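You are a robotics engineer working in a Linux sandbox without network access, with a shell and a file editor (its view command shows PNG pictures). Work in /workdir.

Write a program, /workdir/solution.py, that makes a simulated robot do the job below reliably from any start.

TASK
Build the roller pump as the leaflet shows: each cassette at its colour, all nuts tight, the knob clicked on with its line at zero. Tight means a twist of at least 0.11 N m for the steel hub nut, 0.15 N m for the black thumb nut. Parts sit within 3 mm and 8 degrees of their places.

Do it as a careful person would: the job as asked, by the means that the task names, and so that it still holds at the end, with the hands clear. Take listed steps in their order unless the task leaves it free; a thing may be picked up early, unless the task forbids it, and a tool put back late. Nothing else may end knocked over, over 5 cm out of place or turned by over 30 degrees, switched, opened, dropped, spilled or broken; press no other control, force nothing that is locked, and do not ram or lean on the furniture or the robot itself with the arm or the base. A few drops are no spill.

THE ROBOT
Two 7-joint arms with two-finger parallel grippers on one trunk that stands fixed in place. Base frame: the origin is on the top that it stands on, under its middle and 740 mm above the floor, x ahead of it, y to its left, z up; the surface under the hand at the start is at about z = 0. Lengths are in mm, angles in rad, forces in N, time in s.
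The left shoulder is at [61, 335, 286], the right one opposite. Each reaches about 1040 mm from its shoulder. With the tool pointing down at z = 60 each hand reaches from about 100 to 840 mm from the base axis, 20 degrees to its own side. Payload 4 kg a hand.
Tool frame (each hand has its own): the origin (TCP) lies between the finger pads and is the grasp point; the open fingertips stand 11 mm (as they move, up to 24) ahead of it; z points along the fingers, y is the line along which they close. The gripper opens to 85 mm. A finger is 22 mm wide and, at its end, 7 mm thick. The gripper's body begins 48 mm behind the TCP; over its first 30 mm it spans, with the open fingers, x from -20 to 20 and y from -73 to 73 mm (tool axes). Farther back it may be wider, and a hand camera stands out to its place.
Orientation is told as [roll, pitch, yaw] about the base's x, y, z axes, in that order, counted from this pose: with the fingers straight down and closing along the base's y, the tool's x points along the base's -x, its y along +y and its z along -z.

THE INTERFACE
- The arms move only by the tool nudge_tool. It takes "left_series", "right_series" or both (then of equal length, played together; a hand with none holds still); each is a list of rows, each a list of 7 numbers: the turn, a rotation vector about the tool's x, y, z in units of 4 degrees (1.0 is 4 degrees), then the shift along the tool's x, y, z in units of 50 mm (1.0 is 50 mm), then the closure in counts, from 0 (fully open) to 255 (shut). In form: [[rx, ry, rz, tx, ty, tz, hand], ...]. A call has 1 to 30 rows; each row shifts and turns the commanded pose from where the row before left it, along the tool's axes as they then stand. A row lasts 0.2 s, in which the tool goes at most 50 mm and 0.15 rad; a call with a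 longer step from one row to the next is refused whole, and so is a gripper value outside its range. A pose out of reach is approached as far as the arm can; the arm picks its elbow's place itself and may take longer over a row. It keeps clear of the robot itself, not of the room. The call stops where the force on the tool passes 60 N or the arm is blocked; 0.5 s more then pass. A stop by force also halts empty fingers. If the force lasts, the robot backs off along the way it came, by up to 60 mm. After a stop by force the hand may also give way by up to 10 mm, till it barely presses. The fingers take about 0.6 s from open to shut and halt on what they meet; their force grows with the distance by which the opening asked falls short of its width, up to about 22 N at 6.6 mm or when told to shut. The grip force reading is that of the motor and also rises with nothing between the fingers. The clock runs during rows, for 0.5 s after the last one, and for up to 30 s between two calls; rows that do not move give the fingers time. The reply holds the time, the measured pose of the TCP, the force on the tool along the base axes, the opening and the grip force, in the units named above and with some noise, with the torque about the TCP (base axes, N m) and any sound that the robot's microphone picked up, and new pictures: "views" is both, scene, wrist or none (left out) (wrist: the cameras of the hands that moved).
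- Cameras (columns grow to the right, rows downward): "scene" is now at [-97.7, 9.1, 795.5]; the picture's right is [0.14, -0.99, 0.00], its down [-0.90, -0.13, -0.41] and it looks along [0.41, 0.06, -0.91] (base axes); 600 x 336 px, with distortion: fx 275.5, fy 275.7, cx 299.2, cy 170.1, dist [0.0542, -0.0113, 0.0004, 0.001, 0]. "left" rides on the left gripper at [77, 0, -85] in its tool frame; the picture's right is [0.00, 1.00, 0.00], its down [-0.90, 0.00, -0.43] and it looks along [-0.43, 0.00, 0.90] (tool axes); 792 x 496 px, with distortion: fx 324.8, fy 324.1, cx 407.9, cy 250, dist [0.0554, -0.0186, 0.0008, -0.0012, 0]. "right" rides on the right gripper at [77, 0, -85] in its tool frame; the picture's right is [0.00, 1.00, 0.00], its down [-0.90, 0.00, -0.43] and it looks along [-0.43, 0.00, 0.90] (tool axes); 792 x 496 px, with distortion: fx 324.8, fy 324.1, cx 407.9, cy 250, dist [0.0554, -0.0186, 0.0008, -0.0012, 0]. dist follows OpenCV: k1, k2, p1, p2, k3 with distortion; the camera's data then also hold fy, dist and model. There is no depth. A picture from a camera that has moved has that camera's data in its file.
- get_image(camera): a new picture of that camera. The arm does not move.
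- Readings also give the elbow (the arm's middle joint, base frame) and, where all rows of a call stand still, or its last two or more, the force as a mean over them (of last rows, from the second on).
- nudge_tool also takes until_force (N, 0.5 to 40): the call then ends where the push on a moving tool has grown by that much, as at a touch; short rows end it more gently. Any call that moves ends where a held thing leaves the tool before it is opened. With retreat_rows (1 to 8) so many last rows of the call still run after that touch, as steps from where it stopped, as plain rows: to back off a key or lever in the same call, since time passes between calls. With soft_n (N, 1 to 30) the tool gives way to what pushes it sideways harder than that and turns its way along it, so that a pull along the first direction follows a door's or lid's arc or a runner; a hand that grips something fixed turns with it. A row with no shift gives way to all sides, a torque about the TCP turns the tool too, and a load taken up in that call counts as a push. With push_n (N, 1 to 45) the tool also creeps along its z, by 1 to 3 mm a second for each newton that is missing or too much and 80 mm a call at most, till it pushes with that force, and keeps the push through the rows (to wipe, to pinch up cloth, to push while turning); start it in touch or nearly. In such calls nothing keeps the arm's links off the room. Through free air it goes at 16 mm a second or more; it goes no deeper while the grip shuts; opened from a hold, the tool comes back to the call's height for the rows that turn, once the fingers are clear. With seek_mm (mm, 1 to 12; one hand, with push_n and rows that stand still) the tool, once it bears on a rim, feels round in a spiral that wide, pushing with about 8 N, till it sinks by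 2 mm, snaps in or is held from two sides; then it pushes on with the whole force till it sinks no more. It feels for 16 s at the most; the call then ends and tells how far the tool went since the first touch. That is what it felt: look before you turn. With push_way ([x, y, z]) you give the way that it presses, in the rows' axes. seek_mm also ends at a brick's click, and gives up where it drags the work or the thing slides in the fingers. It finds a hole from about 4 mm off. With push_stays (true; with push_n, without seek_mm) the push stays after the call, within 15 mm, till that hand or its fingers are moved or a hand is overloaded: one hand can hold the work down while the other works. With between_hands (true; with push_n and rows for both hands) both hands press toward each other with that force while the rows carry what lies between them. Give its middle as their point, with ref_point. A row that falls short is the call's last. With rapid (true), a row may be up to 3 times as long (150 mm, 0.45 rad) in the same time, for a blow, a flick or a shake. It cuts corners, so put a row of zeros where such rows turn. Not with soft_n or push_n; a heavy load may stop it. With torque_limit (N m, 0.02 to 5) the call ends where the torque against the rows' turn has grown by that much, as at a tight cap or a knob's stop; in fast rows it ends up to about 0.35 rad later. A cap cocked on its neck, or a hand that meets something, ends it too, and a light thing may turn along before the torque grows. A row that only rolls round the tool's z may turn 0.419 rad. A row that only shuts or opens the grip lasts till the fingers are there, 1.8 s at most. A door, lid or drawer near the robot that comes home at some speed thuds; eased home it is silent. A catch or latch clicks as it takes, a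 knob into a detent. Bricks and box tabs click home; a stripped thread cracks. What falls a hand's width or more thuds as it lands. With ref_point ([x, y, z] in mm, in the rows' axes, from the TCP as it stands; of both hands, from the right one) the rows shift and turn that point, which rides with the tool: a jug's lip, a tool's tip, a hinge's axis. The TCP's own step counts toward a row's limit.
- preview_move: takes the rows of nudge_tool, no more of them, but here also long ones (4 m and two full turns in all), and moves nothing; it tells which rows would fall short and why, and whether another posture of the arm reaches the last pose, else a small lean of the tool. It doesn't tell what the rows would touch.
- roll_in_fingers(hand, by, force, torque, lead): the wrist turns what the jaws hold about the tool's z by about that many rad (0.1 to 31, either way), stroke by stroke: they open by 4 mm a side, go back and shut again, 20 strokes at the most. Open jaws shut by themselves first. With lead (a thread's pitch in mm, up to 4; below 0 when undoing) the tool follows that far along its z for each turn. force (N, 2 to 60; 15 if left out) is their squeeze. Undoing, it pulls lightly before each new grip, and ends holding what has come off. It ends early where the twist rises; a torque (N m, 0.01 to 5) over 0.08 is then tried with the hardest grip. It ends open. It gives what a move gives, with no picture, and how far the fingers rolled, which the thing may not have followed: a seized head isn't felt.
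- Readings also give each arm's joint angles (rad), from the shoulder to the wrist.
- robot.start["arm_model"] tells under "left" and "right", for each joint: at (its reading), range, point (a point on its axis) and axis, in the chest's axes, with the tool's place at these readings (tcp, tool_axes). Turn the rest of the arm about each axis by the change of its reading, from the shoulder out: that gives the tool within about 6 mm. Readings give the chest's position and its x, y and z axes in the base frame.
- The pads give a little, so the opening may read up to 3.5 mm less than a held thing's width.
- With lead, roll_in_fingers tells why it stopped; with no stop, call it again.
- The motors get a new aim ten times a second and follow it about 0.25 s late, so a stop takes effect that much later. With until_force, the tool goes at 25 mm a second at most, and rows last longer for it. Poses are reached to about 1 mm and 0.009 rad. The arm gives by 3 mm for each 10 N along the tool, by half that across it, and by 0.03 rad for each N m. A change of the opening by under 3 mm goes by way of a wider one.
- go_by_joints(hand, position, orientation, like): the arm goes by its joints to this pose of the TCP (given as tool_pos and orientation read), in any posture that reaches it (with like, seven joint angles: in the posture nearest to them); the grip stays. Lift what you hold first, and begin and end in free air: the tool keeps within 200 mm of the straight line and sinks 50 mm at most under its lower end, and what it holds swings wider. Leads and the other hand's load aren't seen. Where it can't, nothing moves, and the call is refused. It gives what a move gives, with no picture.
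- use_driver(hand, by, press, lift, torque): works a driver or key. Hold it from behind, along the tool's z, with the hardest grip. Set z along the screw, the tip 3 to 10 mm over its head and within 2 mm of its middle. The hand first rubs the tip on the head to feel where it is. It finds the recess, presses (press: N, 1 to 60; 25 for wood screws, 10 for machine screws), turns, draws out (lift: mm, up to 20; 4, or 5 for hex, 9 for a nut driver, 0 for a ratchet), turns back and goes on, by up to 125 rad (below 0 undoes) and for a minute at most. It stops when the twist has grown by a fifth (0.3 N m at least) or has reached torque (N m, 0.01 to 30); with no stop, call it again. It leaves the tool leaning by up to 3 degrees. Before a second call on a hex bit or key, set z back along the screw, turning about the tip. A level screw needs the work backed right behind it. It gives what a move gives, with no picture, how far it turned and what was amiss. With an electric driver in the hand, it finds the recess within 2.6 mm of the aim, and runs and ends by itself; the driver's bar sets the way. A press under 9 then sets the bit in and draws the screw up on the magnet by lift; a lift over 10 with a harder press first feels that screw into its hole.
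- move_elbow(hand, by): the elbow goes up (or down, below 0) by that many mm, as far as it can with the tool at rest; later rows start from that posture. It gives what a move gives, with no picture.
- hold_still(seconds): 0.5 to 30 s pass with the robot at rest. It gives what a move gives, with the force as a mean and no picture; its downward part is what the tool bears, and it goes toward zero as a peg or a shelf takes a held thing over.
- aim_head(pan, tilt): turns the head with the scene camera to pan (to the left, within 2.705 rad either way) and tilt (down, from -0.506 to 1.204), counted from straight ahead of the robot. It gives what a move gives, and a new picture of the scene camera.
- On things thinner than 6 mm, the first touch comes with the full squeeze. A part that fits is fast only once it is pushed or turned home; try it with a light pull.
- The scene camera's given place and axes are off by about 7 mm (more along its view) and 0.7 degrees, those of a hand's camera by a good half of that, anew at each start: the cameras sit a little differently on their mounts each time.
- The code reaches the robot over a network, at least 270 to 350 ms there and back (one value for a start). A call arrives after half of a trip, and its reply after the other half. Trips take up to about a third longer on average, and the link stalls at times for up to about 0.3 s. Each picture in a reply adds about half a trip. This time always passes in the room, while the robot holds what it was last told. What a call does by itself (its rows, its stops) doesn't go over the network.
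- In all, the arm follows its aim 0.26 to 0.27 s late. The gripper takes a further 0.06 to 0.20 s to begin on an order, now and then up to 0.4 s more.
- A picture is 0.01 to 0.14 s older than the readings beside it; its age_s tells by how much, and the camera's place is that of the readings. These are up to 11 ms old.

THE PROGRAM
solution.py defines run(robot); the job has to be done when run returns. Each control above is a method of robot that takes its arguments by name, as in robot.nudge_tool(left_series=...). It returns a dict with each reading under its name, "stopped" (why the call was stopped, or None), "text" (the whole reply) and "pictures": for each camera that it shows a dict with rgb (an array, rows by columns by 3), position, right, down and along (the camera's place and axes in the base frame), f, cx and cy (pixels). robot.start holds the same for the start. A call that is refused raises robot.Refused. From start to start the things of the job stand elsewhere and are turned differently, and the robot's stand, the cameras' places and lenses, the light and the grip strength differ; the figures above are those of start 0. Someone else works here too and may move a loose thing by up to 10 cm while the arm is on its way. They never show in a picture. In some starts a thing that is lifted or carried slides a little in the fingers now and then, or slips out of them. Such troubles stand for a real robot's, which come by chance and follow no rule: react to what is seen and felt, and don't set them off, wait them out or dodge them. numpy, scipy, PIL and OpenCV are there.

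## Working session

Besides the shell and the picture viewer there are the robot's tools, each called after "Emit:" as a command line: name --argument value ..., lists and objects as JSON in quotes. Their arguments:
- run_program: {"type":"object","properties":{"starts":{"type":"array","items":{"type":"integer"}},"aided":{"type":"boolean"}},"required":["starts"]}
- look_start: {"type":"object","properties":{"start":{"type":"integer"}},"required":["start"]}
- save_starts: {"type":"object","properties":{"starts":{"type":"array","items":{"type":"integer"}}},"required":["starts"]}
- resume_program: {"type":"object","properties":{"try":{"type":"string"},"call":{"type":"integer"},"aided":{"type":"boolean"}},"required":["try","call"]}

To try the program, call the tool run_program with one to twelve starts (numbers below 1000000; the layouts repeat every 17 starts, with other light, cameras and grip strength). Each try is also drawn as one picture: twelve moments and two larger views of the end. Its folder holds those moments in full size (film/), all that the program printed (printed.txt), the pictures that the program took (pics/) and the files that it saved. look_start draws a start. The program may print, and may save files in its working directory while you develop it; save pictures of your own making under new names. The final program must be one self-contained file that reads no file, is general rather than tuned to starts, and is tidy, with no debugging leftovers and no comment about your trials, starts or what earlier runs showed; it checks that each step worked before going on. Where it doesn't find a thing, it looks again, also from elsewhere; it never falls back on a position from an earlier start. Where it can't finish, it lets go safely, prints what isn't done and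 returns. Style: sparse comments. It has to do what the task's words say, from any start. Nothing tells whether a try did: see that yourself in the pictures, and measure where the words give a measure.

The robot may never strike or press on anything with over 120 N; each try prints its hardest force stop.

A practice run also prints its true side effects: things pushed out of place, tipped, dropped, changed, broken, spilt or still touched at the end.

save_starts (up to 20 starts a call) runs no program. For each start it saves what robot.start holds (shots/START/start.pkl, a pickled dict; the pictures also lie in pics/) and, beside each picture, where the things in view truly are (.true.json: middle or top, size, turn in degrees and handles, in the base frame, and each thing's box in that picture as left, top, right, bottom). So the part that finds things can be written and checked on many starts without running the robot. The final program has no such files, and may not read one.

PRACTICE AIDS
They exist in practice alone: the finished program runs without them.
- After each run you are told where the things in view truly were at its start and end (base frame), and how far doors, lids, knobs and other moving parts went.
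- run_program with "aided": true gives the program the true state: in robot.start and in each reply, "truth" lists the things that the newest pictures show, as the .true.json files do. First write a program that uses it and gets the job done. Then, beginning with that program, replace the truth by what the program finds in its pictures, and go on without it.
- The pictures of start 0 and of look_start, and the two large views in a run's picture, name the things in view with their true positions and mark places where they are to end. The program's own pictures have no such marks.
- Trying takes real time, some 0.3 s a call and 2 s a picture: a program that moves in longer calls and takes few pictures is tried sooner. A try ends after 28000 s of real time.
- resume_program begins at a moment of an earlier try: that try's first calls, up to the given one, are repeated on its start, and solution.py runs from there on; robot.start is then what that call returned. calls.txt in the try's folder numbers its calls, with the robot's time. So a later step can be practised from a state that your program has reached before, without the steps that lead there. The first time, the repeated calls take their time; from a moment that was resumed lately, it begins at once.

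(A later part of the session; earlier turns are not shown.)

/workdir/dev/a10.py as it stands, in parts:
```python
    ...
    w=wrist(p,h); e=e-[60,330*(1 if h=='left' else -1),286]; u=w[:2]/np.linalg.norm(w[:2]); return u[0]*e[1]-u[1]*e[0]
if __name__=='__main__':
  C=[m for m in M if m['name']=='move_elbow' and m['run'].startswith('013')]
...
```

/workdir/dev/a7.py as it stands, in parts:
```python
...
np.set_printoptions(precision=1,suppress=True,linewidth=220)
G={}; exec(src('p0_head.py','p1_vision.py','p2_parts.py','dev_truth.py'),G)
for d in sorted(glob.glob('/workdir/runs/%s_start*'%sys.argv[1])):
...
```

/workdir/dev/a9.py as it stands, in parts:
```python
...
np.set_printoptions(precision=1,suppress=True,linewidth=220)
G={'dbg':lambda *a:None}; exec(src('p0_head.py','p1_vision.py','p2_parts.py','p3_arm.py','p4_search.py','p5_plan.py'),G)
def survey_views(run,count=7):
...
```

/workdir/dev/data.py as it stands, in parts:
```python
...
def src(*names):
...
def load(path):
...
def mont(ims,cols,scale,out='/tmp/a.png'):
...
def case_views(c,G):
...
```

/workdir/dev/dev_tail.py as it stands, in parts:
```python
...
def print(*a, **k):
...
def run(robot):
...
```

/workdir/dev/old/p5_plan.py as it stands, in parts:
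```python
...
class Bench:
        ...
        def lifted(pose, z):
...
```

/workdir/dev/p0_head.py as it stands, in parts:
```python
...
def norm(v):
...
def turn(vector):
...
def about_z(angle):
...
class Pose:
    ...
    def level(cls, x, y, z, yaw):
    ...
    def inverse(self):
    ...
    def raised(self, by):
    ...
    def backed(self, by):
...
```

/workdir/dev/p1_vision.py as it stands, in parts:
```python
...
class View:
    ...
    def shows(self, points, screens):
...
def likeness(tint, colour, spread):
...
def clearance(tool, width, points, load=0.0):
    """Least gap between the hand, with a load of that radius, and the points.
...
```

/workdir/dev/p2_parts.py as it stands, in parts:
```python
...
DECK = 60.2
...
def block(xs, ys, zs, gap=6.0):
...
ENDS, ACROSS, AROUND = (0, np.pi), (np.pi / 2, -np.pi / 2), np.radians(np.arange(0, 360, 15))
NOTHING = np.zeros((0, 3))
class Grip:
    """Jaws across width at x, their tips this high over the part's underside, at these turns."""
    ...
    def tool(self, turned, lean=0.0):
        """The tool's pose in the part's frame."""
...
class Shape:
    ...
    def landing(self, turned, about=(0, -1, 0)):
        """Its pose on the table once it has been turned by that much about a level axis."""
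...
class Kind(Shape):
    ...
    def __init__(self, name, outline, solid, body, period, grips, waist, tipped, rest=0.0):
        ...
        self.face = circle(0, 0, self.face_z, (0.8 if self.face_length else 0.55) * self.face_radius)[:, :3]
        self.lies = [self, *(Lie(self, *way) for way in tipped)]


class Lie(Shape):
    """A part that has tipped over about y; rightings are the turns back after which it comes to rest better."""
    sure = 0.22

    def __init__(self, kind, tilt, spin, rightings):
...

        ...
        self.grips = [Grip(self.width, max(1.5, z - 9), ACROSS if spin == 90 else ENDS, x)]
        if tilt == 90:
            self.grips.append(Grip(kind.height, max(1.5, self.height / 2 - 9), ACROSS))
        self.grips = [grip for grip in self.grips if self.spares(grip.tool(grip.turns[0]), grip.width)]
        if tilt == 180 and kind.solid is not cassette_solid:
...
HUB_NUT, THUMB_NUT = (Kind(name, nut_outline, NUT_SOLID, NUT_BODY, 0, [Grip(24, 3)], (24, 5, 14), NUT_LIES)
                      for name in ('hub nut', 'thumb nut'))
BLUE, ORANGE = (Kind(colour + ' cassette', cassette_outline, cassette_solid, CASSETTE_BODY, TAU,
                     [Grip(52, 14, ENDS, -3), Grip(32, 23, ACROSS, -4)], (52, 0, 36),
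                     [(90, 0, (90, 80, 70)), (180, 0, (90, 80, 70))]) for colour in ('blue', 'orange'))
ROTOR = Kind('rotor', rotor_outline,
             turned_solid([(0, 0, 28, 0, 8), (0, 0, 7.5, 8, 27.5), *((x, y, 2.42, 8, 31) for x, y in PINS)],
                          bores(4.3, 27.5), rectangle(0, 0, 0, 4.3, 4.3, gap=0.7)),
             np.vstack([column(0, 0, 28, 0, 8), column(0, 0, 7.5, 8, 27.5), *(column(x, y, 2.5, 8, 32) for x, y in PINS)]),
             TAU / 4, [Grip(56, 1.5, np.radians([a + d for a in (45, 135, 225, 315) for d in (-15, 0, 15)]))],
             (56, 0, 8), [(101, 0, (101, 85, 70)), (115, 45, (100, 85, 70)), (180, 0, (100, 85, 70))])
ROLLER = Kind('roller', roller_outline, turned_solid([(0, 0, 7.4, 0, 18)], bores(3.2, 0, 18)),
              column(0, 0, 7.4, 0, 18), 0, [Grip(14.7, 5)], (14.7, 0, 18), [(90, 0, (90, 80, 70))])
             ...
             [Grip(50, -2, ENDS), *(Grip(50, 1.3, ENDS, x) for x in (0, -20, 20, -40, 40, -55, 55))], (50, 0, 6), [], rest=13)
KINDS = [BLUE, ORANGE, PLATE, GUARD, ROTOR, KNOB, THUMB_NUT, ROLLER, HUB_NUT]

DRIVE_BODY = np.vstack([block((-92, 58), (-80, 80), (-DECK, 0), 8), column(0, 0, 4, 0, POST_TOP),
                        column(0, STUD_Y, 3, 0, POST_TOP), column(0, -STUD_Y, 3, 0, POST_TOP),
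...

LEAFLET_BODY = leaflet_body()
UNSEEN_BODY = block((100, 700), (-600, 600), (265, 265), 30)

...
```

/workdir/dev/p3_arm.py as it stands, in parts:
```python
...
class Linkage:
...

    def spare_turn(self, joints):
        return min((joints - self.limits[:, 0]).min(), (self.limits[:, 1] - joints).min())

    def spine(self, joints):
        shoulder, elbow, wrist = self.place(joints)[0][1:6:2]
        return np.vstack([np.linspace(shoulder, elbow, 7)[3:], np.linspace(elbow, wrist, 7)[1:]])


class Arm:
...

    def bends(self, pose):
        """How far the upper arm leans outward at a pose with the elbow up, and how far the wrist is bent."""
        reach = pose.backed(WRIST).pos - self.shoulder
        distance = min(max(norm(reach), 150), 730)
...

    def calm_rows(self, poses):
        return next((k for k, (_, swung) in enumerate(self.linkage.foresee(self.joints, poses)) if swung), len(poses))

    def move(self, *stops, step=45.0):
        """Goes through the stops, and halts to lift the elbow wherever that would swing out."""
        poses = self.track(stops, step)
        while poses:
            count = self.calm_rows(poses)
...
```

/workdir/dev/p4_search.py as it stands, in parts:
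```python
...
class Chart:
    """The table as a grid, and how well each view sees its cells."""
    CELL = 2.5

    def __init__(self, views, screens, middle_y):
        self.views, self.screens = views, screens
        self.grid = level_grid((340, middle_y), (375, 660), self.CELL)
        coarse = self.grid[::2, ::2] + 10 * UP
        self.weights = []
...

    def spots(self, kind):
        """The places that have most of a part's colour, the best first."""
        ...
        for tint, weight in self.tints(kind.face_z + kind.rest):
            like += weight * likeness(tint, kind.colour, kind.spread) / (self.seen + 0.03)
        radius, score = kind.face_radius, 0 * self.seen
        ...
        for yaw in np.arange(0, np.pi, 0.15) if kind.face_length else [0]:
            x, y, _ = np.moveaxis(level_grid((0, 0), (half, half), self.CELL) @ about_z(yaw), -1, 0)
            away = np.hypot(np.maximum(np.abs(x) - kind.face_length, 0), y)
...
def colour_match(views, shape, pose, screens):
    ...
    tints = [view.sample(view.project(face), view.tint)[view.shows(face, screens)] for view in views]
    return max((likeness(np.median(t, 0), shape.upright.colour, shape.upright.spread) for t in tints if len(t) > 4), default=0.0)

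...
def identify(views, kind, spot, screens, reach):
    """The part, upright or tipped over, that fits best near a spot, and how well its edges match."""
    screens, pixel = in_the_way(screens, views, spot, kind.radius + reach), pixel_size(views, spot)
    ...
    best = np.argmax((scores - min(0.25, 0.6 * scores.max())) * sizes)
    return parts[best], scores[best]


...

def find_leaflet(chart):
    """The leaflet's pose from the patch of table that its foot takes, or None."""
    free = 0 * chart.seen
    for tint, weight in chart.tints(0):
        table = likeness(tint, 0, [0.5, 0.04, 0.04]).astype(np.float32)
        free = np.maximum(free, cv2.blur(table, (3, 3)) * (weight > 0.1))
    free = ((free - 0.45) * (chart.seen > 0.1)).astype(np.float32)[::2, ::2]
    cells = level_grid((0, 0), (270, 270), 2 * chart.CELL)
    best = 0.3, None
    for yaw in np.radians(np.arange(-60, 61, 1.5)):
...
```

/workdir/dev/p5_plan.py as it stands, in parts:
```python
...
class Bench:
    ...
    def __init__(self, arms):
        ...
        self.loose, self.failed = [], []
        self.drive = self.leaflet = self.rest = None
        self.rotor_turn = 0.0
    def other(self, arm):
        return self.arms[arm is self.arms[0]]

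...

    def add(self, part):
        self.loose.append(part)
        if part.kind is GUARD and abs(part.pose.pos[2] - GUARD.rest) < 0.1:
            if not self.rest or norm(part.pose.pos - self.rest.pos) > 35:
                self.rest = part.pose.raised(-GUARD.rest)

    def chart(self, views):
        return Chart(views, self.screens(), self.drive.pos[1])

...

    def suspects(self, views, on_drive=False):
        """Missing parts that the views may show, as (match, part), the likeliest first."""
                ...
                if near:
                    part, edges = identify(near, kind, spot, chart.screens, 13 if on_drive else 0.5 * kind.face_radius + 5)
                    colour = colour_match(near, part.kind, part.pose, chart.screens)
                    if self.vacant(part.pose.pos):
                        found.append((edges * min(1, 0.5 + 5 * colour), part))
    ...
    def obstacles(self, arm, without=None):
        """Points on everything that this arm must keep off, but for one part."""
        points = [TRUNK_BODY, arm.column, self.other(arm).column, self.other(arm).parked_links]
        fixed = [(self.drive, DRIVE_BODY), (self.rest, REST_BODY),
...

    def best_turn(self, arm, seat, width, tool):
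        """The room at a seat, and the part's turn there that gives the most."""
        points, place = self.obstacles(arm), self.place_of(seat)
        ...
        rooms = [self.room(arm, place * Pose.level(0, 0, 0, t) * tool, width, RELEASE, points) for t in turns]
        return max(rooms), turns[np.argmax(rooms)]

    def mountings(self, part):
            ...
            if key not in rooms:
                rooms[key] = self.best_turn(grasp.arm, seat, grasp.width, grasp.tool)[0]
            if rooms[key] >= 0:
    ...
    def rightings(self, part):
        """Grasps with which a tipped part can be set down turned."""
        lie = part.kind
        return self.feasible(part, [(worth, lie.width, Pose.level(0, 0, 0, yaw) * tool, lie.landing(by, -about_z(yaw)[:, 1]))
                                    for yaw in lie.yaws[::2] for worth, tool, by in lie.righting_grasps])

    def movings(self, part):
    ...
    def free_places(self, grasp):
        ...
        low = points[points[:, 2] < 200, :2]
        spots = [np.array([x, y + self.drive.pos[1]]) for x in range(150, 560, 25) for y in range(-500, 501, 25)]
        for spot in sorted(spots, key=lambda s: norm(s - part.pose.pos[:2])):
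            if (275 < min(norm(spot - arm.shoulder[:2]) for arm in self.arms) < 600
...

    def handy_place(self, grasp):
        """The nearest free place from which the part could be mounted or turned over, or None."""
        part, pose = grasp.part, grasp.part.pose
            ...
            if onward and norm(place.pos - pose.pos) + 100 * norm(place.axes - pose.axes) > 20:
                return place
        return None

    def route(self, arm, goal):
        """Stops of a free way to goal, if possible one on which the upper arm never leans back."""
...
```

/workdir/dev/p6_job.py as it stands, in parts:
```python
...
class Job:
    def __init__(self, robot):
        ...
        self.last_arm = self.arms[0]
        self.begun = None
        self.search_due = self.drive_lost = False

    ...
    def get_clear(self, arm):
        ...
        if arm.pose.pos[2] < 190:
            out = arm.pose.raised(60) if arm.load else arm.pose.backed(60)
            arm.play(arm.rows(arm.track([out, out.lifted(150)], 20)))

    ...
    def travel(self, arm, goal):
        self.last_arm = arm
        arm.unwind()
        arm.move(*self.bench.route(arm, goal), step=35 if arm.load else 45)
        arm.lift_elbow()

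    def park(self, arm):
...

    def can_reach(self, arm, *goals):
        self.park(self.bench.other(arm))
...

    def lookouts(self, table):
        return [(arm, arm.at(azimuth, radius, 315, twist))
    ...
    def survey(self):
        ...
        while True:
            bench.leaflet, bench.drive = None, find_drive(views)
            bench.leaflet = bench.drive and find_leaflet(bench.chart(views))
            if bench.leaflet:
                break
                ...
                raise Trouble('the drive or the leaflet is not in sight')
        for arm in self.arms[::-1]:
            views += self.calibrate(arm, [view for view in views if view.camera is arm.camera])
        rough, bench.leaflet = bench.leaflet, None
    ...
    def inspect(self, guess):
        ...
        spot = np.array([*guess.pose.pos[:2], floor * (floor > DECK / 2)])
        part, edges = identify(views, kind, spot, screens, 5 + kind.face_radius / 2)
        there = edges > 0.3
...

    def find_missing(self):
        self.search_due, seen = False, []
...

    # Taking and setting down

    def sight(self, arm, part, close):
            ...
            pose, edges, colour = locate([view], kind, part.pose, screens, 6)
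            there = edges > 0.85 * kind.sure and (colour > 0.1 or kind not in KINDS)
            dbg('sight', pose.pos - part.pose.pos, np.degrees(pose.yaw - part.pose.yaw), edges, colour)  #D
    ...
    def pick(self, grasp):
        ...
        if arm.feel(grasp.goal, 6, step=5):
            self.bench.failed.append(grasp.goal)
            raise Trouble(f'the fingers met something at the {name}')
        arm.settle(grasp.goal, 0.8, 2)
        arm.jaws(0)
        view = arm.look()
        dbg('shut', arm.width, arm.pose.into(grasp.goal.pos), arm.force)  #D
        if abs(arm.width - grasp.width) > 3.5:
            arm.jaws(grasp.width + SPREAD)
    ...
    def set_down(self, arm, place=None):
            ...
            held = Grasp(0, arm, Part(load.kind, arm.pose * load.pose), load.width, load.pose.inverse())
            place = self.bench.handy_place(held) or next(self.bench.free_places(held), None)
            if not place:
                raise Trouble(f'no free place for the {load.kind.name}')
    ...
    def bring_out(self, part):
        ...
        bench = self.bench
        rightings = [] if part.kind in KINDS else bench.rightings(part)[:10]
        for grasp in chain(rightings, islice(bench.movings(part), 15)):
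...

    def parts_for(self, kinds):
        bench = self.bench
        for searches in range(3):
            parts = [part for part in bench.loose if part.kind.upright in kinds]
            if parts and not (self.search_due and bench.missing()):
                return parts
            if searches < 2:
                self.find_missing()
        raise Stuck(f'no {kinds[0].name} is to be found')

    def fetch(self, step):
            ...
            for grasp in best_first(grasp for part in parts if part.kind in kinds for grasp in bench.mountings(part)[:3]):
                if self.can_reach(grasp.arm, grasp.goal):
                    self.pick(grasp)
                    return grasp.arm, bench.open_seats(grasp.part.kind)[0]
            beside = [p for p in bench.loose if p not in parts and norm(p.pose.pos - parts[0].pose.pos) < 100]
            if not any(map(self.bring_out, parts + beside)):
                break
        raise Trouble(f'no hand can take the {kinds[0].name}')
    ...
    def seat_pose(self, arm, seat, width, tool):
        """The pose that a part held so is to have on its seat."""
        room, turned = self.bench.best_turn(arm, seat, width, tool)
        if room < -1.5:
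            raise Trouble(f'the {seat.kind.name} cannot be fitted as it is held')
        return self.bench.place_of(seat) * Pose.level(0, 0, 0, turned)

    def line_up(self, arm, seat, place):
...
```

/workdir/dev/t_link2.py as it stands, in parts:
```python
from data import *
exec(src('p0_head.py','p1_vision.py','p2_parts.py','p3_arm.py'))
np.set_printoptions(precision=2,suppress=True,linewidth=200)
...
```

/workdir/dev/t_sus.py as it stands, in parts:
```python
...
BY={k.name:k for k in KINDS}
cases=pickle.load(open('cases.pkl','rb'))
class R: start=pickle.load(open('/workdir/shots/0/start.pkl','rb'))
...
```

```bash
cd /workdir/dev; python - <<'E'
import re
def sub(f,a,b,n=1):
    s=open(f).read(); assert s.count(a)>=1,(f,a); assert n!=1 or s.count(a)==1,(f,a,s.count(a)); open(f,'w').write(s.replace(a,b))

# p2: colour with shade
sub('p2_parts.py',"""        self.lies = [self, *(Lie(self, *way) for way in tipped)]
""","""        self.lies = [self, *(Lie(self, *way) for way in tipped)]

    def coloured(self, tint):
        \"\"\"How well a tint fits the part, in the light or in some thing's shade.\"\"\"
        return np.maximum(likeness(tint, self.colour, self.spread), 0.5 * likeness(tint + [0.4, 0, 0], self.colour, self.spread))
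""")
sub('p2_parts.py',"""KINDS = [BLUE, ORANGE, PLATE, GUARD, ROTOR, KNOB, THUMB_NUT, ROLLER, HUB_NUT]
""","""KINDS = [BLUE, ORANGE, PLATE, GUARD, ROTOR, KNOB, THUMB_NUT, ROLLER, HUB_NUT]
LOOK_ALIKES = [THUMB_NUT, ROLLER, HUB_NUT]
""")
sub('p2_parts.py',"""LEAFLET_BODY = leaflet_body()
""","""def walls(table):
    \"\"\"Where walls may stand: behind the table, and a little way from its ends.\"\"\"
    (near, right), (far, left) = table + [[0, -50], [0, 50]]
    sides = [((far, far), (right, left)), ((near, far), (right, right)), ((near, far), (left, left))]
    return np.vstack([block(xs, ys, (0, 800), 25) for xs, ys in sides])


LEAFLET_BODY = leaflet_body()
""")

# p3
sub('p3_arm.py',"""    def spare_turn(self, joints):
        return min((joints - self.limits[:, 0]).min(), (self.limits[:, 1] - joints).min())

    def spine(self, joints):
        shoulder, elbow, wrist = self.place(joints)[0][1:6:2]
        return np.vstack([np.linspace(shoulder, elbow, 7)[3:], np.linspace(elbow, wrist, 7)[1:]])
""","""    def strain(self, joints, room):
        \"\"\"0 for an easy posture, over 1 with a joint at its end, over 2 with a link too near the room.\"\"\"
        shoulder, elbow, wrist = self.place(joints)[0][1:6:2]
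        links = np.vstack([np.linspace(shoulder, elbow, 7)[3:], np.linspace(elbow, wrist, 7)[1:]])
        spare = min((joints - self.limits[:, 0]).min(), (self.limits[:, 1] - joints).min())
        wound = np.abs(joints[::2]) - [2.5, 2.1, 2.1, 2.7]
        return max(0.0, 0.03 - joints[1], wound.max(), (spare < 0.01) * min(1.9, 1.1 - spare),
                   (70 - room.query(links)[0].min()) / 9)
""")
sub('p3_arm.py',"""    def calm_rows(self, poses):
        return next((k for k, (_, swung) in enumerate(self.linkage.foresee(self.joints, poses)) if swung), len(poses))
""","""    def calm_rows(self, poses):
        \"\"\"How many poses can be run through in one go; near the wrist's end the elbow is hard to foresee.\"\"\"
        for count, (joints, swung) in enumerate(self.linkage.foresee(self.joints, poses[:30])):
            if swung or (count >= 6 and abs(joints[6]) > 2.7):
                return count
        return min(30, len(poses))
""")
sub('p3_arm.py',"""    def bends(self, pose):
        \"\"\"How far the upper arm leans outward at a pose with the elbow up, and how far the wrist is bent.\"\"\"
""","""    def bends(self, pose):
        \"\"\"How far the upper arm leans outward at a pose with the elbow up, and how far the wrist is bent.\"\"\"
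""")

# p4
sub('p4_search.py','''    CELL = 2.5

    def __init__(self, views, screens, middle_y):
        self.views, self.screens = views, screens
        self.grid = level_grid((340, middle_y), (375, 660), self.CELL)
''','''
    def __init__(self, views, screens, corners, cell=2.5):
        self.views, self.screens, self.cell = views, screens, cell
        self.grid = level_grid(np.mean(corners, 0), np.ptp(corners, axis=0) / 2, cell)
''')
sub('p4_search.py','''    def spots(self, kind):''','''    def bare(self):
        """How much each cell looks like bare table in the view that shows it so most."""
        bare = 0 * self.seen
        for tint, weight in self.tints(0):
            table = likeness(tint, 0, [0.5, 0.04, 0.04]).astype(np.float32)
            bare = np.maximum(bare, cv2.blur(table, (3, 3)) * (weight > 0.1))
        return bare

    def spots(self, kind):''')
sub('p4_search.py',"weight * likeness(tint, kind.colour, kind.spread) /","weight * kind.coloured(tint) /")
sub('p4_search.py',"(half, half), self.CELL)","(half, half), self.cell)")
sub('p4_search.py',"return max((likeness(np.median(t, 0), shape.upright.colour, shape.upright.spread) for t in tints if len(t) > 4), default=0.0)",
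 "return max((shape.upright.coloured(np.median(tint, 0)) for tint in tints if len(tint) > 4), default=0.0)")
sub('p4_search.py','''def find_leaflet(chart):
    """The leaflet's pose from the patch of table that its foot takes, or None."""
    free = 0 * chart.seen
    for tint, weight in chart.tints(0):
        table = likeness(tint, 0, [0.5, 0.04, 0.04]).astype(np.float32)
        free = np.maximum(free, cv2.blur(table, (3, 3)) * (weight > 0.1))
    free = ((free - 0.45) * (chart.seen > 0.1)).astype(np.float32)[::2, ::2]
    cells = level_grid((0, 0), (270, 270), 2 * chart.CELL)
''','''def find_table(views, screens):
    """Two opposite corners of the table top, as far as it shows."""
    chart = Chart(views, screens, [(-100, -1000), (1000, 1000)], 5)
    labels = cv2.connectedComponents(cv2.erode((chart.bare() > 0.5).astype(np.uint8), np.ones((5, 5))))[1]
    cells = chart.grid[labels == np.bincount(labels.ravel(), labels.ravel() > 0).argmax()][:, :2]
    return np.percentile(cells, [0.1, 99.9], axis=0) + [[-12], [12]]


def find_leaflet(chart):
    """The leaflet's pose from the patch of table that its foot takes, or None."""
    free = ((chart.bare() - 0.45) * (chart.seen > 0.1)).astype(np.float32)[::2, ::2]
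    cells = level_grid((0, 0), (270, 270), 2 * chart.cell)
''')
E
cat > t_tab.py <<'E'
from a9 import *
import time
class R: start=pickle.load(open('/workdir/shots/0/start.pkl','rb'))
for d in sorted(glob.glob('/workdir/runs/013_start*')+glob.glob('/workdir/runs/010_start*')):
    n=d.split('/')[-1]
    V,snap=survey_views(n+'/../'+n)
    b=G['Bench']([G['Arm'](R,'left'),G['Arm'](R,'right')]); b.drive=G['Pose'](*snap['drive'])
    t0=time.time(); T=G['find_table'](V,b.screens()); print(n,b.drive.pos[:2],(T-b.drive.pos[:2]).ravel(),T[0,0],'%.1fs'%(time.time()-t0))
E
python t_tab.py
python - <<'E'
import pickle,numpy as np
L=pickle.load(open('/workdir/dev/layouts.pkl','rb'))
P=[]
for i,T in L.items():
    d=[t for t in T if t['name']=='pump drive'][0]['centre']
    P+=[np.subtract(t['centre'],d)[:2] for t in T if t['name'] not in('pump drive','leaflet')]
print(np.min(P,0),np.max(P,0))
E
```

```text
010_start103 [290.1 -49.9] [-402.1 -702.1  431.9  691.9] -112.0 0.4s
010_start104 [ 339.9 -200.1] [-416.9 -701.9  432.1  707.1] -77.0 0.3s
010_start105 [340.    0.2] [-412.  -702.2  432.   706.8] -72.0 0.4s
010_start106 [ 289.9 -149.6] [-401.9 -702.4  432.1  701.6] -112.0 0.4s
010_start108 [ 290. -150.] [-402. -707.  432.  707.] -112.0 0.4s
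010_start109 [339.9   0.1] [-411.9 -702.1  427.1  706.9] -72.0 0.4s
010_start110 [290.  -49.9] [-402.  -702.1  437.   701.9] -112.0 0.3s
010_start111 [ 340.1 -200. ] [-417.1 -707.   436.9  702. ] -77.0 0.4s
010_start112 [ 340.2 -199.9] [-412.2 -692.1  431.8  701.9] -72.0 0.4s
010_start114 [340.  -99.9] [-412.  -697.1  427.   706.9] -72.0 0.4s
010_start115 [240.    0.1] [-352.  -712.1  432.   691.9] -112.0 0.4s
010_start116 [ 339.9 -100. ] [-416.9 -702.   437.1  697. ] -77.0 0.4s
013_start1 [ 340.  -100.1] [-422.  -701.9  437.   707.1] -82.0 0.4s
013_start10 [ 340.  -199.9] [-417.  -702.1  427.   701.9] -77.0 0.4s
013_start12 [ 340.  -100.1] [-422.  -701.9  437.   707.1] -82.0 0.4s
013_start13 [239.9  -0. ] [-351.9 -702.   432.1  697. ] -112.0 0.4s
013_start14 [340.  -99.9] [-407.  -697.1  427.   696.9] -67.0 0.4s
013_start16 [ 340.  -199.9] [-407.  -687.1  427.   696.9] -67.0 0.4s
013_start2 [ 340.  -199.8] [-412.  -692.2  427.   701.8] -72.0 0.4s
013_start4 [ 290.2 -149.6] [-402.2 -692.4  431.8  706.6] -112.0 0.5s
013_start6 [ 289.9 -150. ] [-401.9 -787.   647.1  702. ] -112.0 0.4s
013_start7 [340.1   0.2] [-412.1 -702.2  426.9  686.8] -72.0 0.4s
013_start8 [290. -50.] [-402. -702.  432.  702.] -112.0 0.4s
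013_start9 [ 340.  -199.9] [-412.  -702.1  427.   706.9] -72.0 0.4s
[-283. -412.] [245. 448.]
```

```bash
cd /workdir/dev; cat > t_tab2.py <<'E'
from a9 import *
class R: start=pickle.load(open('/workdir/shots/0/start.pkl','rb'))
ims=[]
for n in ('013_start6','013_start16'):
    V,snap=survey_views(n+'/../'+n)
    b=G['Bench']([G['Arm'](R,'left'),G['Arm'](R,'right')]); b.drive=G['Pose'](*snap['drive'])
    c=G['Chart'](V,b.screens(),[(-100, -1000), (1000, 1000)], 5); free=c.bare()
    ims.append(np.dstack([free*255,free*255,np.maximum(free,0.4*(c.seen>0.1))*255])[::-1,::-1])
mont(ims,2,1.5)
E
python t_tab2.py
```

```text
(no output)
```

View /tmp/a.png

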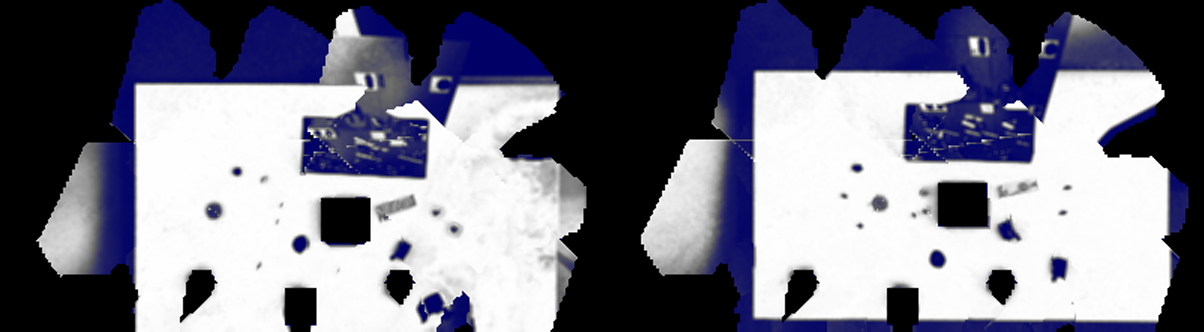

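```bash
cd /workdir/dev; python - <<'E'
s=open('p4_search.py').read()
a=s.index('def find_table'); b=s.index('def find_leaflet')
s=s[:a]+'''def find_table(views, screens):
    """Two opposite corners of the table top, as far as it shows."""
    chart = Chart(views, screens, [(-100, -1000), (1000, 1000)], 5)
    score = (chart.bare() - 0.6) * (chart.seen > 0.1) - 0.02

    def span(sums):
        totals = np.r_[0, np.cumsum(sums)]
        end = np.argmax(totals - np.minimum.accumulate(totals))
        return slice(np.argmin(totals[:end + 1]), end + 1)

    ys = slice(None)
    for _ in range(2):
        xs = span(np.maximum(score[:, ys], -0.3).sum(1))
        ys = span(score[xs].sum(0))
    return chart.grid[xs, ys][[0, -1], [0, -1], :2]


'''+s[b:]
open('p4_search.py','w').write(s)
E
python t_tab.py
```

```text
010_start103 [290.1 -49.9] [-390.1 -695.1  429.9  694.9] -100.0 0.4s
010_start104 [ 339.9 -200.1] [-409.9 -699.9  430.1  705.1] -70.0 0.4s
010_start105 [340.    0.2] [-405.  -695.2  425.   709.8] -65.0 0.4s
010_start106 [ 289.9 -149.6] [-389.9 -700.4  425.1  699.6] -100.0 0.5s
010_start108 [ 290. -150.] [-390. -705.  430.  705.] -100.0 0.6s
010_start109 [339.9   0.1] [-404.9 -695.1  420.1  709.9] -65.0 0.5s
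010_start110 [290.  -49.9] [-390.  -695.1  435.   699.9] -100.0 0.4s
010_start111 [ 340.1 -200. ] [-410.1 -705.   434.9  705. ] -70.0 0.5s
010_start112 [ 340.2 -199.9] [-405.2 -690.1  429.8  699.9] -65.0 0.4s
010_start114 [340.  -99.9] [-405.  -690.1  425.   704.9] -65.0 0.5s
010_start115 [240.    0.1] [-340.  -700.1  430.   694.9] -100.0 0.4s
010_start116 [ 339.9 -100. ] [-409.9 -695.   435.1  695. ] -70.0 0.4s
013_start1 [ 340.  -100.1] [-410.  -694.9  425.   700.1] -70.0 0.4s
013_start10 [ 340.  -199.9] [-410.  -700.1  425.   699.9] -70.0 0.5s
013_start12 [ 340.  -100.1] [-410.  -694.9  425.   700.1] -70.0 0.4s
013_start13 [239.9  -0. ] [-339.9 -700.   430.1  695. ] -100.0 0.4s
013_start14 [340.  -99.9] [-405.  -695.1  425.   694.9] -65.0 0.5s
013_start16 [ 340.  -199.9] [-400.  -685.1  425.   694.9] -60.0 0.5s
013_start2 [ 340.  -199.8] [-405.  -690.2  425.   704.8] -65.0 0.4s
013_start4 [ 290.2 -149.6] [-390.2 -690.4  424.8  709.6] -100.0 0.4s
013_start6 [ 289.9 -150. ] [-389.9 -705.   430.1  700. ] -100.0 0.4s
013_start7 [340.1   0.2] [-405.1 -700.2  424.9  689.8] -65.0 0.4s
013_start8 [290. -50.] [-390. -695.  430.  705.] -100.0 0.5s
013_start9 [ 340.  -199.9] [-405.  -700.1  425.   704.9] -65.0 0.4s
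```

```bash
cd /workdir/dev; cat > t_riv.py <<'E'
from data import *
exec(src('p0_head.py','p1_vision.py','p2_parts.py','p3_arm.py','p4_search.py','dev_truth.py'))
np.set_printoptions(precision=2,suppress=True,linewidth=200)
def dbg(*a): pass
import multiprocessing as mp
cv2.setNumThreads(1)
BY={k.name:k for k in KINDS}
cases=pickle.load(open('cases.pkl','rb'))
def one(i):
    c=cases[i]; kind=BY[c['kind']]; t=c['truth']; vs=case_views(c,globals())[1:]
    if not vs: return None
    spot=np.array([t['centre'][0]+2,t['centre'][1]-2,DECK*(t['centre'][2]>55)])
    out=[]
    for k in (LOOK_ALIKES if kind in LOOK_ALIKES else [kind]):
        p,e=identify(vs,k,spot,[],5+kind.face_radius/2); out.append((k.name,k.lies.index(p.kind),e,colour_match(vs,p.kind,p.pose,[])))
    return i,kind.name,t['tilt'],len(vs),out
if __name__=='__main__':
    with mp.Pool(2) as P: res=[r for r in P.map(one,range(len(cases))) if r]
    for k in BY:
        rs=[r for r in res if r[1]==k]
        own=[[o for o in r[4] if o[0]==k][0] for r in rs]
        print(k,' '.join('%.2f/%.2f%s'%(o[2],o[3],'(%d)'%o[1] if o[1] else '') for o in sorted(own,key=lambda o:o[2])))
        if BY[k] in LOOK_ALIKES:
            print('   ratio',sorted(round(float(max(o[2]*o[3]**.25 for o in r[4] if o[0]!=k)/(m[2]*m[3]**.25)),2) for r,m in zip(rs,own))[-5:])
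E
python t_riv.py
```

```text
blue cassette 0.53/0.89(2) 0.54/0.98(1) 0.72/0.97(2)
orange cassette 
plate 0.69/0.94 0.73/0.95 0.74/0.92 0.76/0.86 0.77/0.90(1) 0.78/0.91(1) 0.81/0.87(1) 0.82/0.86(1)
guard 0.50/0.80 0.55/0.90 0.55/0.93 0.56/0.90 0.57/0.88 0.58/0.92 0.58/0.96 0.61/0.93 0.61/0.50
rotor 0.27/0.88(1) 0.46/0.56(2)
knob 0.41/0.07(1) 0.57/0.32(1) 0.58/0.88(1) 0.58/0.74(1) 0.62/0.90(1) 0.62/0.50 0.72/0.95(2) 0.74/0.89(2)
thumb nut 0.55/0.97(2) 0.58/0.94(2) 0.61/0.50(3) 0.62/0.49(3) 0.62/0.49(3) 0.63/0.61(3) 0.63/0.49(3) 0.65/0.50(3) 0.65/0.48(3) 0.66/0.50(3) 0.66/0.65(3) 0.73/0.99(1)
   ratio [0.52, 0.52, 0.54, 0.65, 0.65]
roller 0.44/0.44(1) 0.48/0.85(1) 0.55/0.91(1)
   ratio [0.5, 0.57, 1.01]
hub nut 0.30/0.84(2) 0.35/0.86(2) 0.43/0.46(3) 0.46/0.48(3) 0.48/0.45(3) 0.50/0.44(3) 0.52/0.62(3) 0.53/0.58(3) 0.56/0.49(3) 0.58/0.99 0.58/0.45(3)
   ratio [0.87, 0.93, 0.93, 0.97, 0.97]
```

```bash
cd /workdir/dev; cat > ed.py <<'E'
def sub(f,a,b,n=1):
    s=open(f).read(); assert s.count(a)>=1,(f,a); assert n!=1 or s.count(a)==1,(f,a,s.count(a)); open(f,'w').write(s.replace(a,b))
def cut(f,a,b,new):
    s=open(f).read(); assert s.count(a)==1,(f,a,s.count(a)); i=s.index(a); j=s.index(b,i+1) if b else len(s); open(f,'w').write(s[:i]+new+s[j:])
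E
python - <<'E'
from ed import *
f='p5_plan.py'
sub(f,"self.drive = self.leaflet = self.rest = None","self.table = self.drive = self.leaflet = self.rest = None\n        self.walls = NOTHING")
sub(f,"return self.arms[arm is self.arms[0]]","return self.arms[arm.side > 0]")
sub(f,'''    def add(self, part):
        self.loose.append(part)
''','''    def add(self, part):
        """Takes note of a part; if all of its kind were accounted for, the nearest is the one that has moved."""
        if part.kind.upright not in self.missing():
            self.loose.remove(min((p for p in self.loose if p.kind.upright is part.kind.upright),
                                  key=lambda p: norm(p.pose.pos - part.pose.pos)))
        self.loose.append(part)
''')
sub(f,"Chart(views, self.screens(), self.drive.pos[1])","Chart(views, self.screens(), self.table)")
sub(f,"points = [TRUNK_BODY, arm.column,","points = [TRUNK_BODY, self.walls, arm.column,")
sub(f,'''        """Grasps with which a tipped part can be set down turned."""
        lie = part.kind
        return self.feasible(part, [(worth, lie.width, Pose.level(0, 0, 0, yaw) * tool, lie.landing(by, -about_z(yaw)[:, 1]))
                                    for yaw in lie.yaws[::2] for worth, tool, by in lie.righting_grasps])
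''','''        """Grasps with which a part that has tipped over, or a sheet that lies aslant, can be set down better."""
        lie, roll = part.kind, np.arcsin(part.pose.axes[2, 1])
        if lie not in KINDS:
            return self.feasible(part, [(worth, lie.width, Pose.level(0, 0, 0, yaw) * tool, lie.landing(by, -about_z(yaw)[:, 1]))
                                        for yaw in lie.yaws[::2] for worth, tool, by in lie.righting_grasps])
        if abs(roll) < 0.05:
            return []
        low_edge = Pose([0, -np.sign(roll) * lie.waist[0] / 2, 0])
        steeper = low_edge * Pose([0, 0, 0], turn([-0.7 * roll, 0, 0])) * low_edge.inverse()
        return self.feasible(part, [(-abs(grip.x) / 20, grip.width, steeper * grip.tool(turned).raised(1.5), lie.landing(roll, (1, 0, 0)))
                                    for grip in lie.grips[1:] for turned in grip.turns])
''')
sub(f,'''        spots = [np.array([x, y + self.drive.pos[1]]) for x in range(150, 560, 25) for y in range(-500, 501, 25)]
''','''        spots = level_grid(self.table.mean(0), np.ptp(self.table, axis=0) / 2 - 200, 25)[..., :2].reshape(-1, 2)
''')
cut(f,"    def route(self, arm, goal):",None,'''    def route(self, arm, goal, without=None):
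        """The stops of the easiest way to goal, and its risk: under 1 it is good, over 2 it is not free."""
        points, start = self.obstacles(arm, without), arm.pose
        room, load = cKDTree(points), arm.load.kind.radius if arm.load else 0.0
        if clearance(goal, 0, points) < 1:
            return [goal], np.inf
        need = min(22, *(clearance(pose, arm.width, points, load) - 3 for pose in (start, goal)))
        ways = [[goal]] + [[start.lifted(z), goal.lifted(z), goal] for z in (195, 260, 350)]
        for z, azimuth, radius in product((195, 350), range(-100, 101, 25), (270, 350, 430)):
            via = arm.at(azimuth, radius, z, np.degrees(arm.twist(start) + arm.twist(goal)) / 2)
            ways.append([start.lifted(z), via, goal.lifted(z), goal])
        given, best = arm.linkage.strain(arm.joints, room), ([goal], np.inf)
        for way in sorted(ways, key=lambda w: sum(norm(a.pos - b.pos) for a, b in zip([start] + w, w))):
            way = [b for a, b in zip([start] + way, way) if norm(a.pos - b.pos) > 1 or b is goal]
            poses, risks = arm.track(way, step=30), [0.0]
            hand = (max(2 * (need - clearance(pose, arm.width, points, load)) / max(1, need - 4),
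                        -(arm.spare_reach(pose) + 6) / 9) for pose in poses)
            links = (arm.linkage.strain(joints, room) for joints, _ in arm.linkage.foresee(arm.joints, poses))
            for risk in chain(hand, (strain * (strain > given + 0.1) for strain in links)):
                risks.append(risk)
                if risk >= min(best[1], 2):
                    break
            else:
                best = way, max(risks)
                if best[1] < min(1, risks[-1] + 0.03):
                    break
        return best

    def can_carry(self, grasp, place):
        """Whether the arm has good ways to a part, from there to a place, and home again."""
        arm, goal = copy(grasp.arm), place * grasp.tool
        legs = [(None, grasp.goal.backed(HOVER), grasp.goal, grasp.goal.raised(12).backed(HOVER - 12)),
                (grasp.part, goal.raised(90), goal, goal.backed(45).raised(60)), (None, arm.parking)]
        room, arm.width = cKDTree(self.obstacles(arm, grasp.part)), grasp.width + SPREAD
        for arm.load, first, *onward in legs[bool(arm.load):]:
            way, risk = self.route(arm, first, arm.load)
            if risk >= 1:
                return False
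            poses = arm.track(way + onward)
            postures = [joints for joints, _ in arm.linkage.foresee(arm.joints, poses)]
            if any(arm.linkage.strain(joints, room) >= 1 for joints in postures[len(postures) // 3:]):
                return False
            arm.pose, arm.joints = poses[-1], postures[-1]
        return True
''')

f='p6_job.py'
sub(f,"        self.begun = None\n        self.search_due","        self.begun, self.inspected = None, []\n        self.search_due")
sub(f,'''            out = arm.pose.raised(60) if arm.load else arm.pose.backed(60)
''','''            points = self.bench.obstacles(arm)
            ways = [arm.pose.raised] if arm.load else [arm.pose.raised, arm.pose.backed]
            out = max(ways, key=lambda way: min(clearance(way(by), arm.width, points) for by in (20, 40, 60)))(60)
''')
sub(f,'''        arm.unwind()
        arm.move(*self.bench.route(arm, goal), step=35 if arm.load else 45)
        arm.lift_elbow()
''','''        way, risk = self.bench.route(arm, goal)
        if risk > 0.5: dbg('risk', risk, arm.joints)  #D
        if risk >= 2:
            raise Trouble(f'no free way for the {arm.name} hand')
        arm.move(*way, step=35 if arm.load else 45)
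''')
cut(f,"    def can_reach(","    def lookouts","")
sub(f,'''            bench.leaflet, bench.drive = None, find_drive(views)
''','''            bench.leaflet, bench.drive = None, find_drive(views)
            bench.table = find_table(views, bench.screens())
''')
sub(f,'''        for arm in self.arms[::-1]:
            views += self.calibrate''','''        bench.walls = walls(bench.table)
        for arm in self.arms[::-1]:
            views += self.calibrate''')
cut(f,"        part, edges = identify(views, kind, spot, screens, 5 + kind.face_radius / 2)","    def suspects",'''        self.inspected.append(spot)
        rivals = [k for k in LOOK_ALIKES if bench.open_seats(k)] if kind in LOOK_ALIKES else [kind]
        fits = [identify(views, rival, spot, screens, 5 + kind.face_radius / 2) for rival in rivals]
        part, edges, colour = max(fits, key=lambda fit: fit[1] * fit[2] ** 0.25 * (1.2 if fit[0].kind.upright is kind else 1))
        there = edges > 0.3
        if part.kind in KINDS:
            part.pose, sharp, colour = locate(views, part.kind, part.pose, screens, 2)
            there = sharp > 0.85 * part.kind.sure and colour > 0.1
            dbg('  upright', sharp, colour)  #D
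        dbg('inspected', kind.name, part.kind.name, part.kind.upright.lies.index(part.kind), part.pose.pos, np.degrees(part.pose.yaw), edges, colour, there)  #D
        if there and bench.vacant(part.pose.pos):
            bench.add(part)

''')
cut(f,"    def find_missing(self):","    # Taking",'''    def find_missing(self, patience):
        """Inspects the likely places, but none that has had that many looks already."""
        self.search_due, earlier = False, len(self.inspected)
        for part in self.suspects():
            looks = [norm((part.pose.pos - spot)[:2]) < 8 for spot in self.inspected]
            if part.kind.upright in self.bench.missing() and sum(looks) < patience and not any(looks[earlier:]):
                dbg('suspect', part.kind.name, part.pose.pos)  #D
                self.inspect(part)
                if not self.bench.missing():
                    break

''')
sub(f,"there = edges > 0.85 * kind.sure and (colour > 0.1 or kind not in KINDS)","there = edges > 0.85 * kind.sure and (colour > 0.05 or kind not in KINDS)")
sub(f,'''            self.bench.failed.append(grasp.goal)
            raise Trouble(f'the {name} was not gripped')
        arm.load = Load(part, view)
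        self.bench.loose.remove(part)
''','''            self.bench.failed.append(grasp.goal)
            raise Trouble(f'the {name} was not gripped')
        arm.load = Load(part, view)
''')
sub(f,'''        arm.jaws(0)
        view = arm.look()
''','''        arm.jaws(0)
        self.bench.loose.remove(part)
        view = arm.look()
''')
sub(f,'''            place = self.bench.handy_place(held) or next(self.bench.free_places(held), None)
''','''            places = chain(self.bench.handy_places(held), islice(self.bench.free_places(held), 0, 60, 3))
            place = next((place for place in places if self.bench.can_carry(held, place)), None)
''')
cut(f,"        rightings = [] if part.kind in KINDS","    def parts_for",'''        for grasp in chain(bench.rightings(part)[:16], islice(bench.movings(part), 20)):
            places = islice(bench.free_places(grasp), 0, 12, 3) if grasp.landing else islice(bench.handy_places(grasp), 2)
            for place in places:
                if bench.can_carry(grasp, place):
                    self.pick(grasp)
                    self.set_down(grasp.arm, place)
                    return True
        return False

''')
sub(f,'''        for searches in range(3):
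''','''        for patience in (2, 4, 0):
''')
sub(f,'''            if searches < 2:
                self.find_missing()
''','''            if patience:
                self.find_missing(patience)
''')
sub(f,'''                if self.can_reach(grasp.arm, grasp.goal):
                    self.pick(grasp)
                    return grasp.arm, bench.open_seats(grasp.part.kind)[0]
            beside = [p for p in bench.loose if p not in parts and norm(p.pose.pos - parts[0].pose.pos) < 100]
            if not any(map(self.bring_out, parts + beside)):
''','''                seat = bench.open_seats(grasp.part.kind)[0]
                if bench.can_carry(grasp, bench.seating(grasp.arm, seat, grasp.width, grasp.tool)[1]):
                    self.pick(grasp)
                    return grasp.arm, seat
            if not any(map(self.bring_out, parts + bench.beside(parts[0]))):
''')
sub(f,'''        room, turned = self.bench.best_turn(arm, seat, width, tool)
''','''        room, place = self.bench.seating(arm, seat, width, tool)
''')
sub(f,"        return self.bench.place_of(seat) * Pose.level(0, 0, 0, turned)\n","        return place\n")
f='p5_plan.py'
sub(f,'''    def best_turn(self, arm, seat, width, tool):
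        """The room at a seat, and the part's turn there that gives the most."""''','''    def seating(self, arm, seat, width, tool):
        """The room at a seat, and the part's pose there that gives the most."""''')
sub(f,"        return max(rooms), turns[np.argmax(rooms)]","        return max(rooms), place * Pose.level(0, 0, 0, turns[np.argmax(rooms)])")
sub(f,"self.best_turn(grasp.arm","self.seating(grasp.arm")
sub(f,'''    def handy_place(self, grasp):
        """The nearest free place from which the part could be mounted or turned over, or None."""''','''    def handy_places(self, grasp):
        """Free places from which the part could be mounted or turned over, the nearest first."""''')
sub(f,'''                return place
        return None
''','''                yield place
''')
sub(f,'''    def chart(self, views):''','''    def beside(self, part):
        """The loose parts that lie close to this one."""
        near = cKDTree(part.points[:, :2])
        return [other for other in self.loose if other is not part and near.query(other.points[:, :2])[0].min() < 40]

    def chart(self, views):''')
sub(f,'''                    part, edges = identify(near, kind, spot, chart.screens, 13 if on_drive else 0.5 * kind.face_radius + 5)
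                    colour = colour_match(near, part.kind, part.pose, chart.screens)
''','''                    part, edges, colour = identify(near, kind, spot, chart.screens, 13 if on_drive else 0.5 * kind.face_radius + 5)
''')
f='p4_search.py'
sub(f,"that fits best near a spot, and how well its edges match.","that fits best near a spot, and how well its edges and its colour match.")
sub(f,"    return parts[best], scores[best]\n","    return parts[best], scores[best], colour_match(views, parts[best].kind, parts[best].pose, screens)\n")
E
grep -n "parts + " p6_job.py; grep -n "bends" p*.py
```

```text
325:            if not any(map(self.bring_out, parts + bench.beside(parts[0]))):
p3_arm.py:104:    def bends(self, pose):
p3_arm.py:115:        return min(distance - 250, 718 - distance, 200 * (1.95 - self.bends(pose)[1]))
p5_plan.py:152:                            + 4 * (arm is not first) + 5 * (arm.bends(tool)[0] < 0.03))
```

```bash
cd /workdir/dev; sed -i 's/job=job_of(n%17)/job=job_of([i for i in range(17) if i!=15][n%16])/; s/P.imap(plain,range(17))/P.imap(plain,[*range(15),16])/' t_stat.py; export OMP_NUM_THREADS=1 OPENBLAS_NUM_THREADS=1; timeout 575 python t_stat.py tipped 120
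```

```text
(0, True, 'thumb nut', 2, array([ 434., -217.]), 10, ['r:move thumb nut2', 'r:turn thumb nut2'], 35)
(6, True, 'plate', 1, array([103., -47.]), 34, ['l:turn plate1'], 176)
(9, True, 'plate', 1, array([106., -14.]), 27, ['l:turn plate1'], 81)
(10, True, 'thumb nut', 3, array([ 363., -506.]), 75, ['r:turn thumb nut3', 'r:turn thumb nut2'], 81)
(13, True, 'thumb nut', 3, array([282., -97.]), 5, ['l:turn thumb nut3', 'r:turn thumb nut2'], 227)
(14, True, 'roller', 1, array([176.,   3.]), 64, ['l:move roller1', 'r:turn roller1'], 35)
(16, True, 'blue cassette', 1, array([142., -14.]), 47, ['l:move blue cassette1', 'l:move blue cassette1', 'l:turn blue cassette1'], 36)
(18, False, 'thumb nut', 1, array([ 322., -329.]), 27, ['FAIL'], 1)
(19, False, 'blue cassette', 1, array([213., -23.]), 8, ['FAIL'], 0)
(20, False, 'thumb nut', 1, array([ 360., -252.]), 11, ['FAIL'], 0)
(21, True, 'roller', 1, array([305., 243.]), 84, ['l:turn roller1'], 72)
(31, True, 'blue cassette', 2, array([ 266., -375.]), 44, ['r:turn blue cassette2', 'r:turn blue cassette1'], 51)
(49, True, 'rotor', 1, array([142., 122.]), 38, ['l:turn rotor1'], 48)
```

```bash
cd /workdir/dev; python - <<'E'
from ed import *
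sub('p2_parts.py','''        if tilt == 90:
            self.grips.append(Grip(kind.height, max(1.5, self.height / 2 - 9), ACROSS))
''','''        for turned in AROUND[2:12:2]:
            width = np.ptp(self.body @ about_z(turned)[:, 1])
            self.grips += [Grip(width, max(1.5, self.height / 2 - 9), (turned, turned + np.pi))] * bool(width < 68)
''')
E
cat > prof.py <<'E'
from t_stat import *
import cProfile,pstats
for k in KINDS:
    for l in k.lies[1:]: print(k.name,[(round(g.width),round(np.degrees(g.turns[0]))) for g in l.grips])
cProfile.run('print(tipped(int(sys.argv[1])))','/tmp/p.out'); pstats.Stats('/tmp/p.out').sort_stats('cumtime').print_stats(22)
E
export OMP_NUM_THREADS=1 OPENBLAS_NUM_THREADS=1; timeout 575 python prof.py 21 | cut -c1-150
```

```text
blue cassette [(57, 60), (36, 90), (57, 120)]
blue cassette [(52, 0), (51, 90)]
orange cassette [(57, 60), (36, 90), (57, 120)]
orange cassette [(52, 0), (51, 90)]
plate [(56, 0), (56, 30), (56, 60), (56, 90), (56, 120), (56, 150)]
rotor [(56, 0), (61, 30), (54, 60), (41, 90), (54, 120), (61, 150)]
rotor [(56, 0), (57, 60), (48, 90), (57, 120)]
rotor [(56, 0), (56, 30), (56, 60), (56, 90), (56, 120), (56, 150)]
knob [(26, 0), (31, 30), (28, 60), (18, 90), (28, 120), (31, 150)]
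knob [(26, 0), (26, 30), (26, 60), (26, 90), (26, 120), (26, 150)]
thumb nut [(24, 0), (26, 30), (25, 60), (24, 90), (25, 120), (26, 150)]
thumb nut [(24, 0), (25, 30), (21, 60), (14, 90), (21, 120), (25, 150)]
thumb nut [(24, 0), (24, 30), (24, 60), (24, 90), (24, 120), (24, 150)]
roller [(15, 0), (21, 30), (23, 60), (18, 90), (23, 120), (21, 150)]
hub nut [(24, 0), (26, 30), (25, 60), (24, 90), (25, 120), (26, 150)]
hub nut [(24, 0), (25, 30), (21, 60), (14, 90), (21, 120), (25, 150)]
hub nut [(24, 0), (24, 30), (24, 60), (24, 90), (24, 120), (24, 150)]
(21, True, 'roller', 1, array([305., 243.]), 84, ['l:turn roller1'], 77)
Tue Dec 22 05:51:07 2026    /tmp/p.out

         19947468 function calls (19941088 primitive calls) in 77.243 seconds

   Ordered by: cumulative time
   List reduced from 379 to 22 due to restriction <22>

   ncalls  tottime  percall  cumtime  percall filename:lineno(function)
        1    0.000    0.000   77.243   77.243 {built-in method builtins.exec}
        1    0.000    0.000   77.243   77.243 <string>:1(<module>)
        1    0.006    0.006   77.242   77.242 /workdir/dev/t_stat.py:55(tipped)
        1    0.000    0.000   76.950   76.950 /workdir/dev/t_stat.py:37(mount)
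        1    0.000    0.000   76.790   76.790 <string>:1764(fetch)
  281/253    0.001    0.000   75.778    0.300 {built-in method builtins.any}
        1    0.001    0.001   75.762   75.762 <string>:1742(bring_out)
       14    0.054    0.004   71.891    5.135 <string>:1435(can_carry)
       35    0.315    0.009   71.263    2.036 <string>:1407(route)
     8525    0.022    0.000   24.435    0.003 <string>:1425(<genexpr>)
     8525    0.043    0.000   24.414    0.003 <string>:1424(<genexpr>)
    21368    0.158    0.000   24.377    0.001 <string>:1422(<genexpr>)
    23864   11.579    0.000   21.576    0.001 <string>:224(clearance)
      743    0.257    0.000   21.088    0.028 <string>:798(track)
     9014    0.064    0.000   18.781    0.002 <string>:729(foresee)
    80630    5.141    0.000   18.154    0.000 <string>:31(turn_of)
     8860    1.004    0.000   14.575    0.002 <string>:711(follow)
   117223    0.147    0.000   13.508    0.000 {built-in method builtins.max}
    63880    0.521    0.000   12.893    0.000 <string>:816(<genexpr>)
    38319    2.984    0.000   11.624    0.000 <string>:697(place)
     8407    2.414    0.000    6.602    0.001 <string>:737(strain)
```

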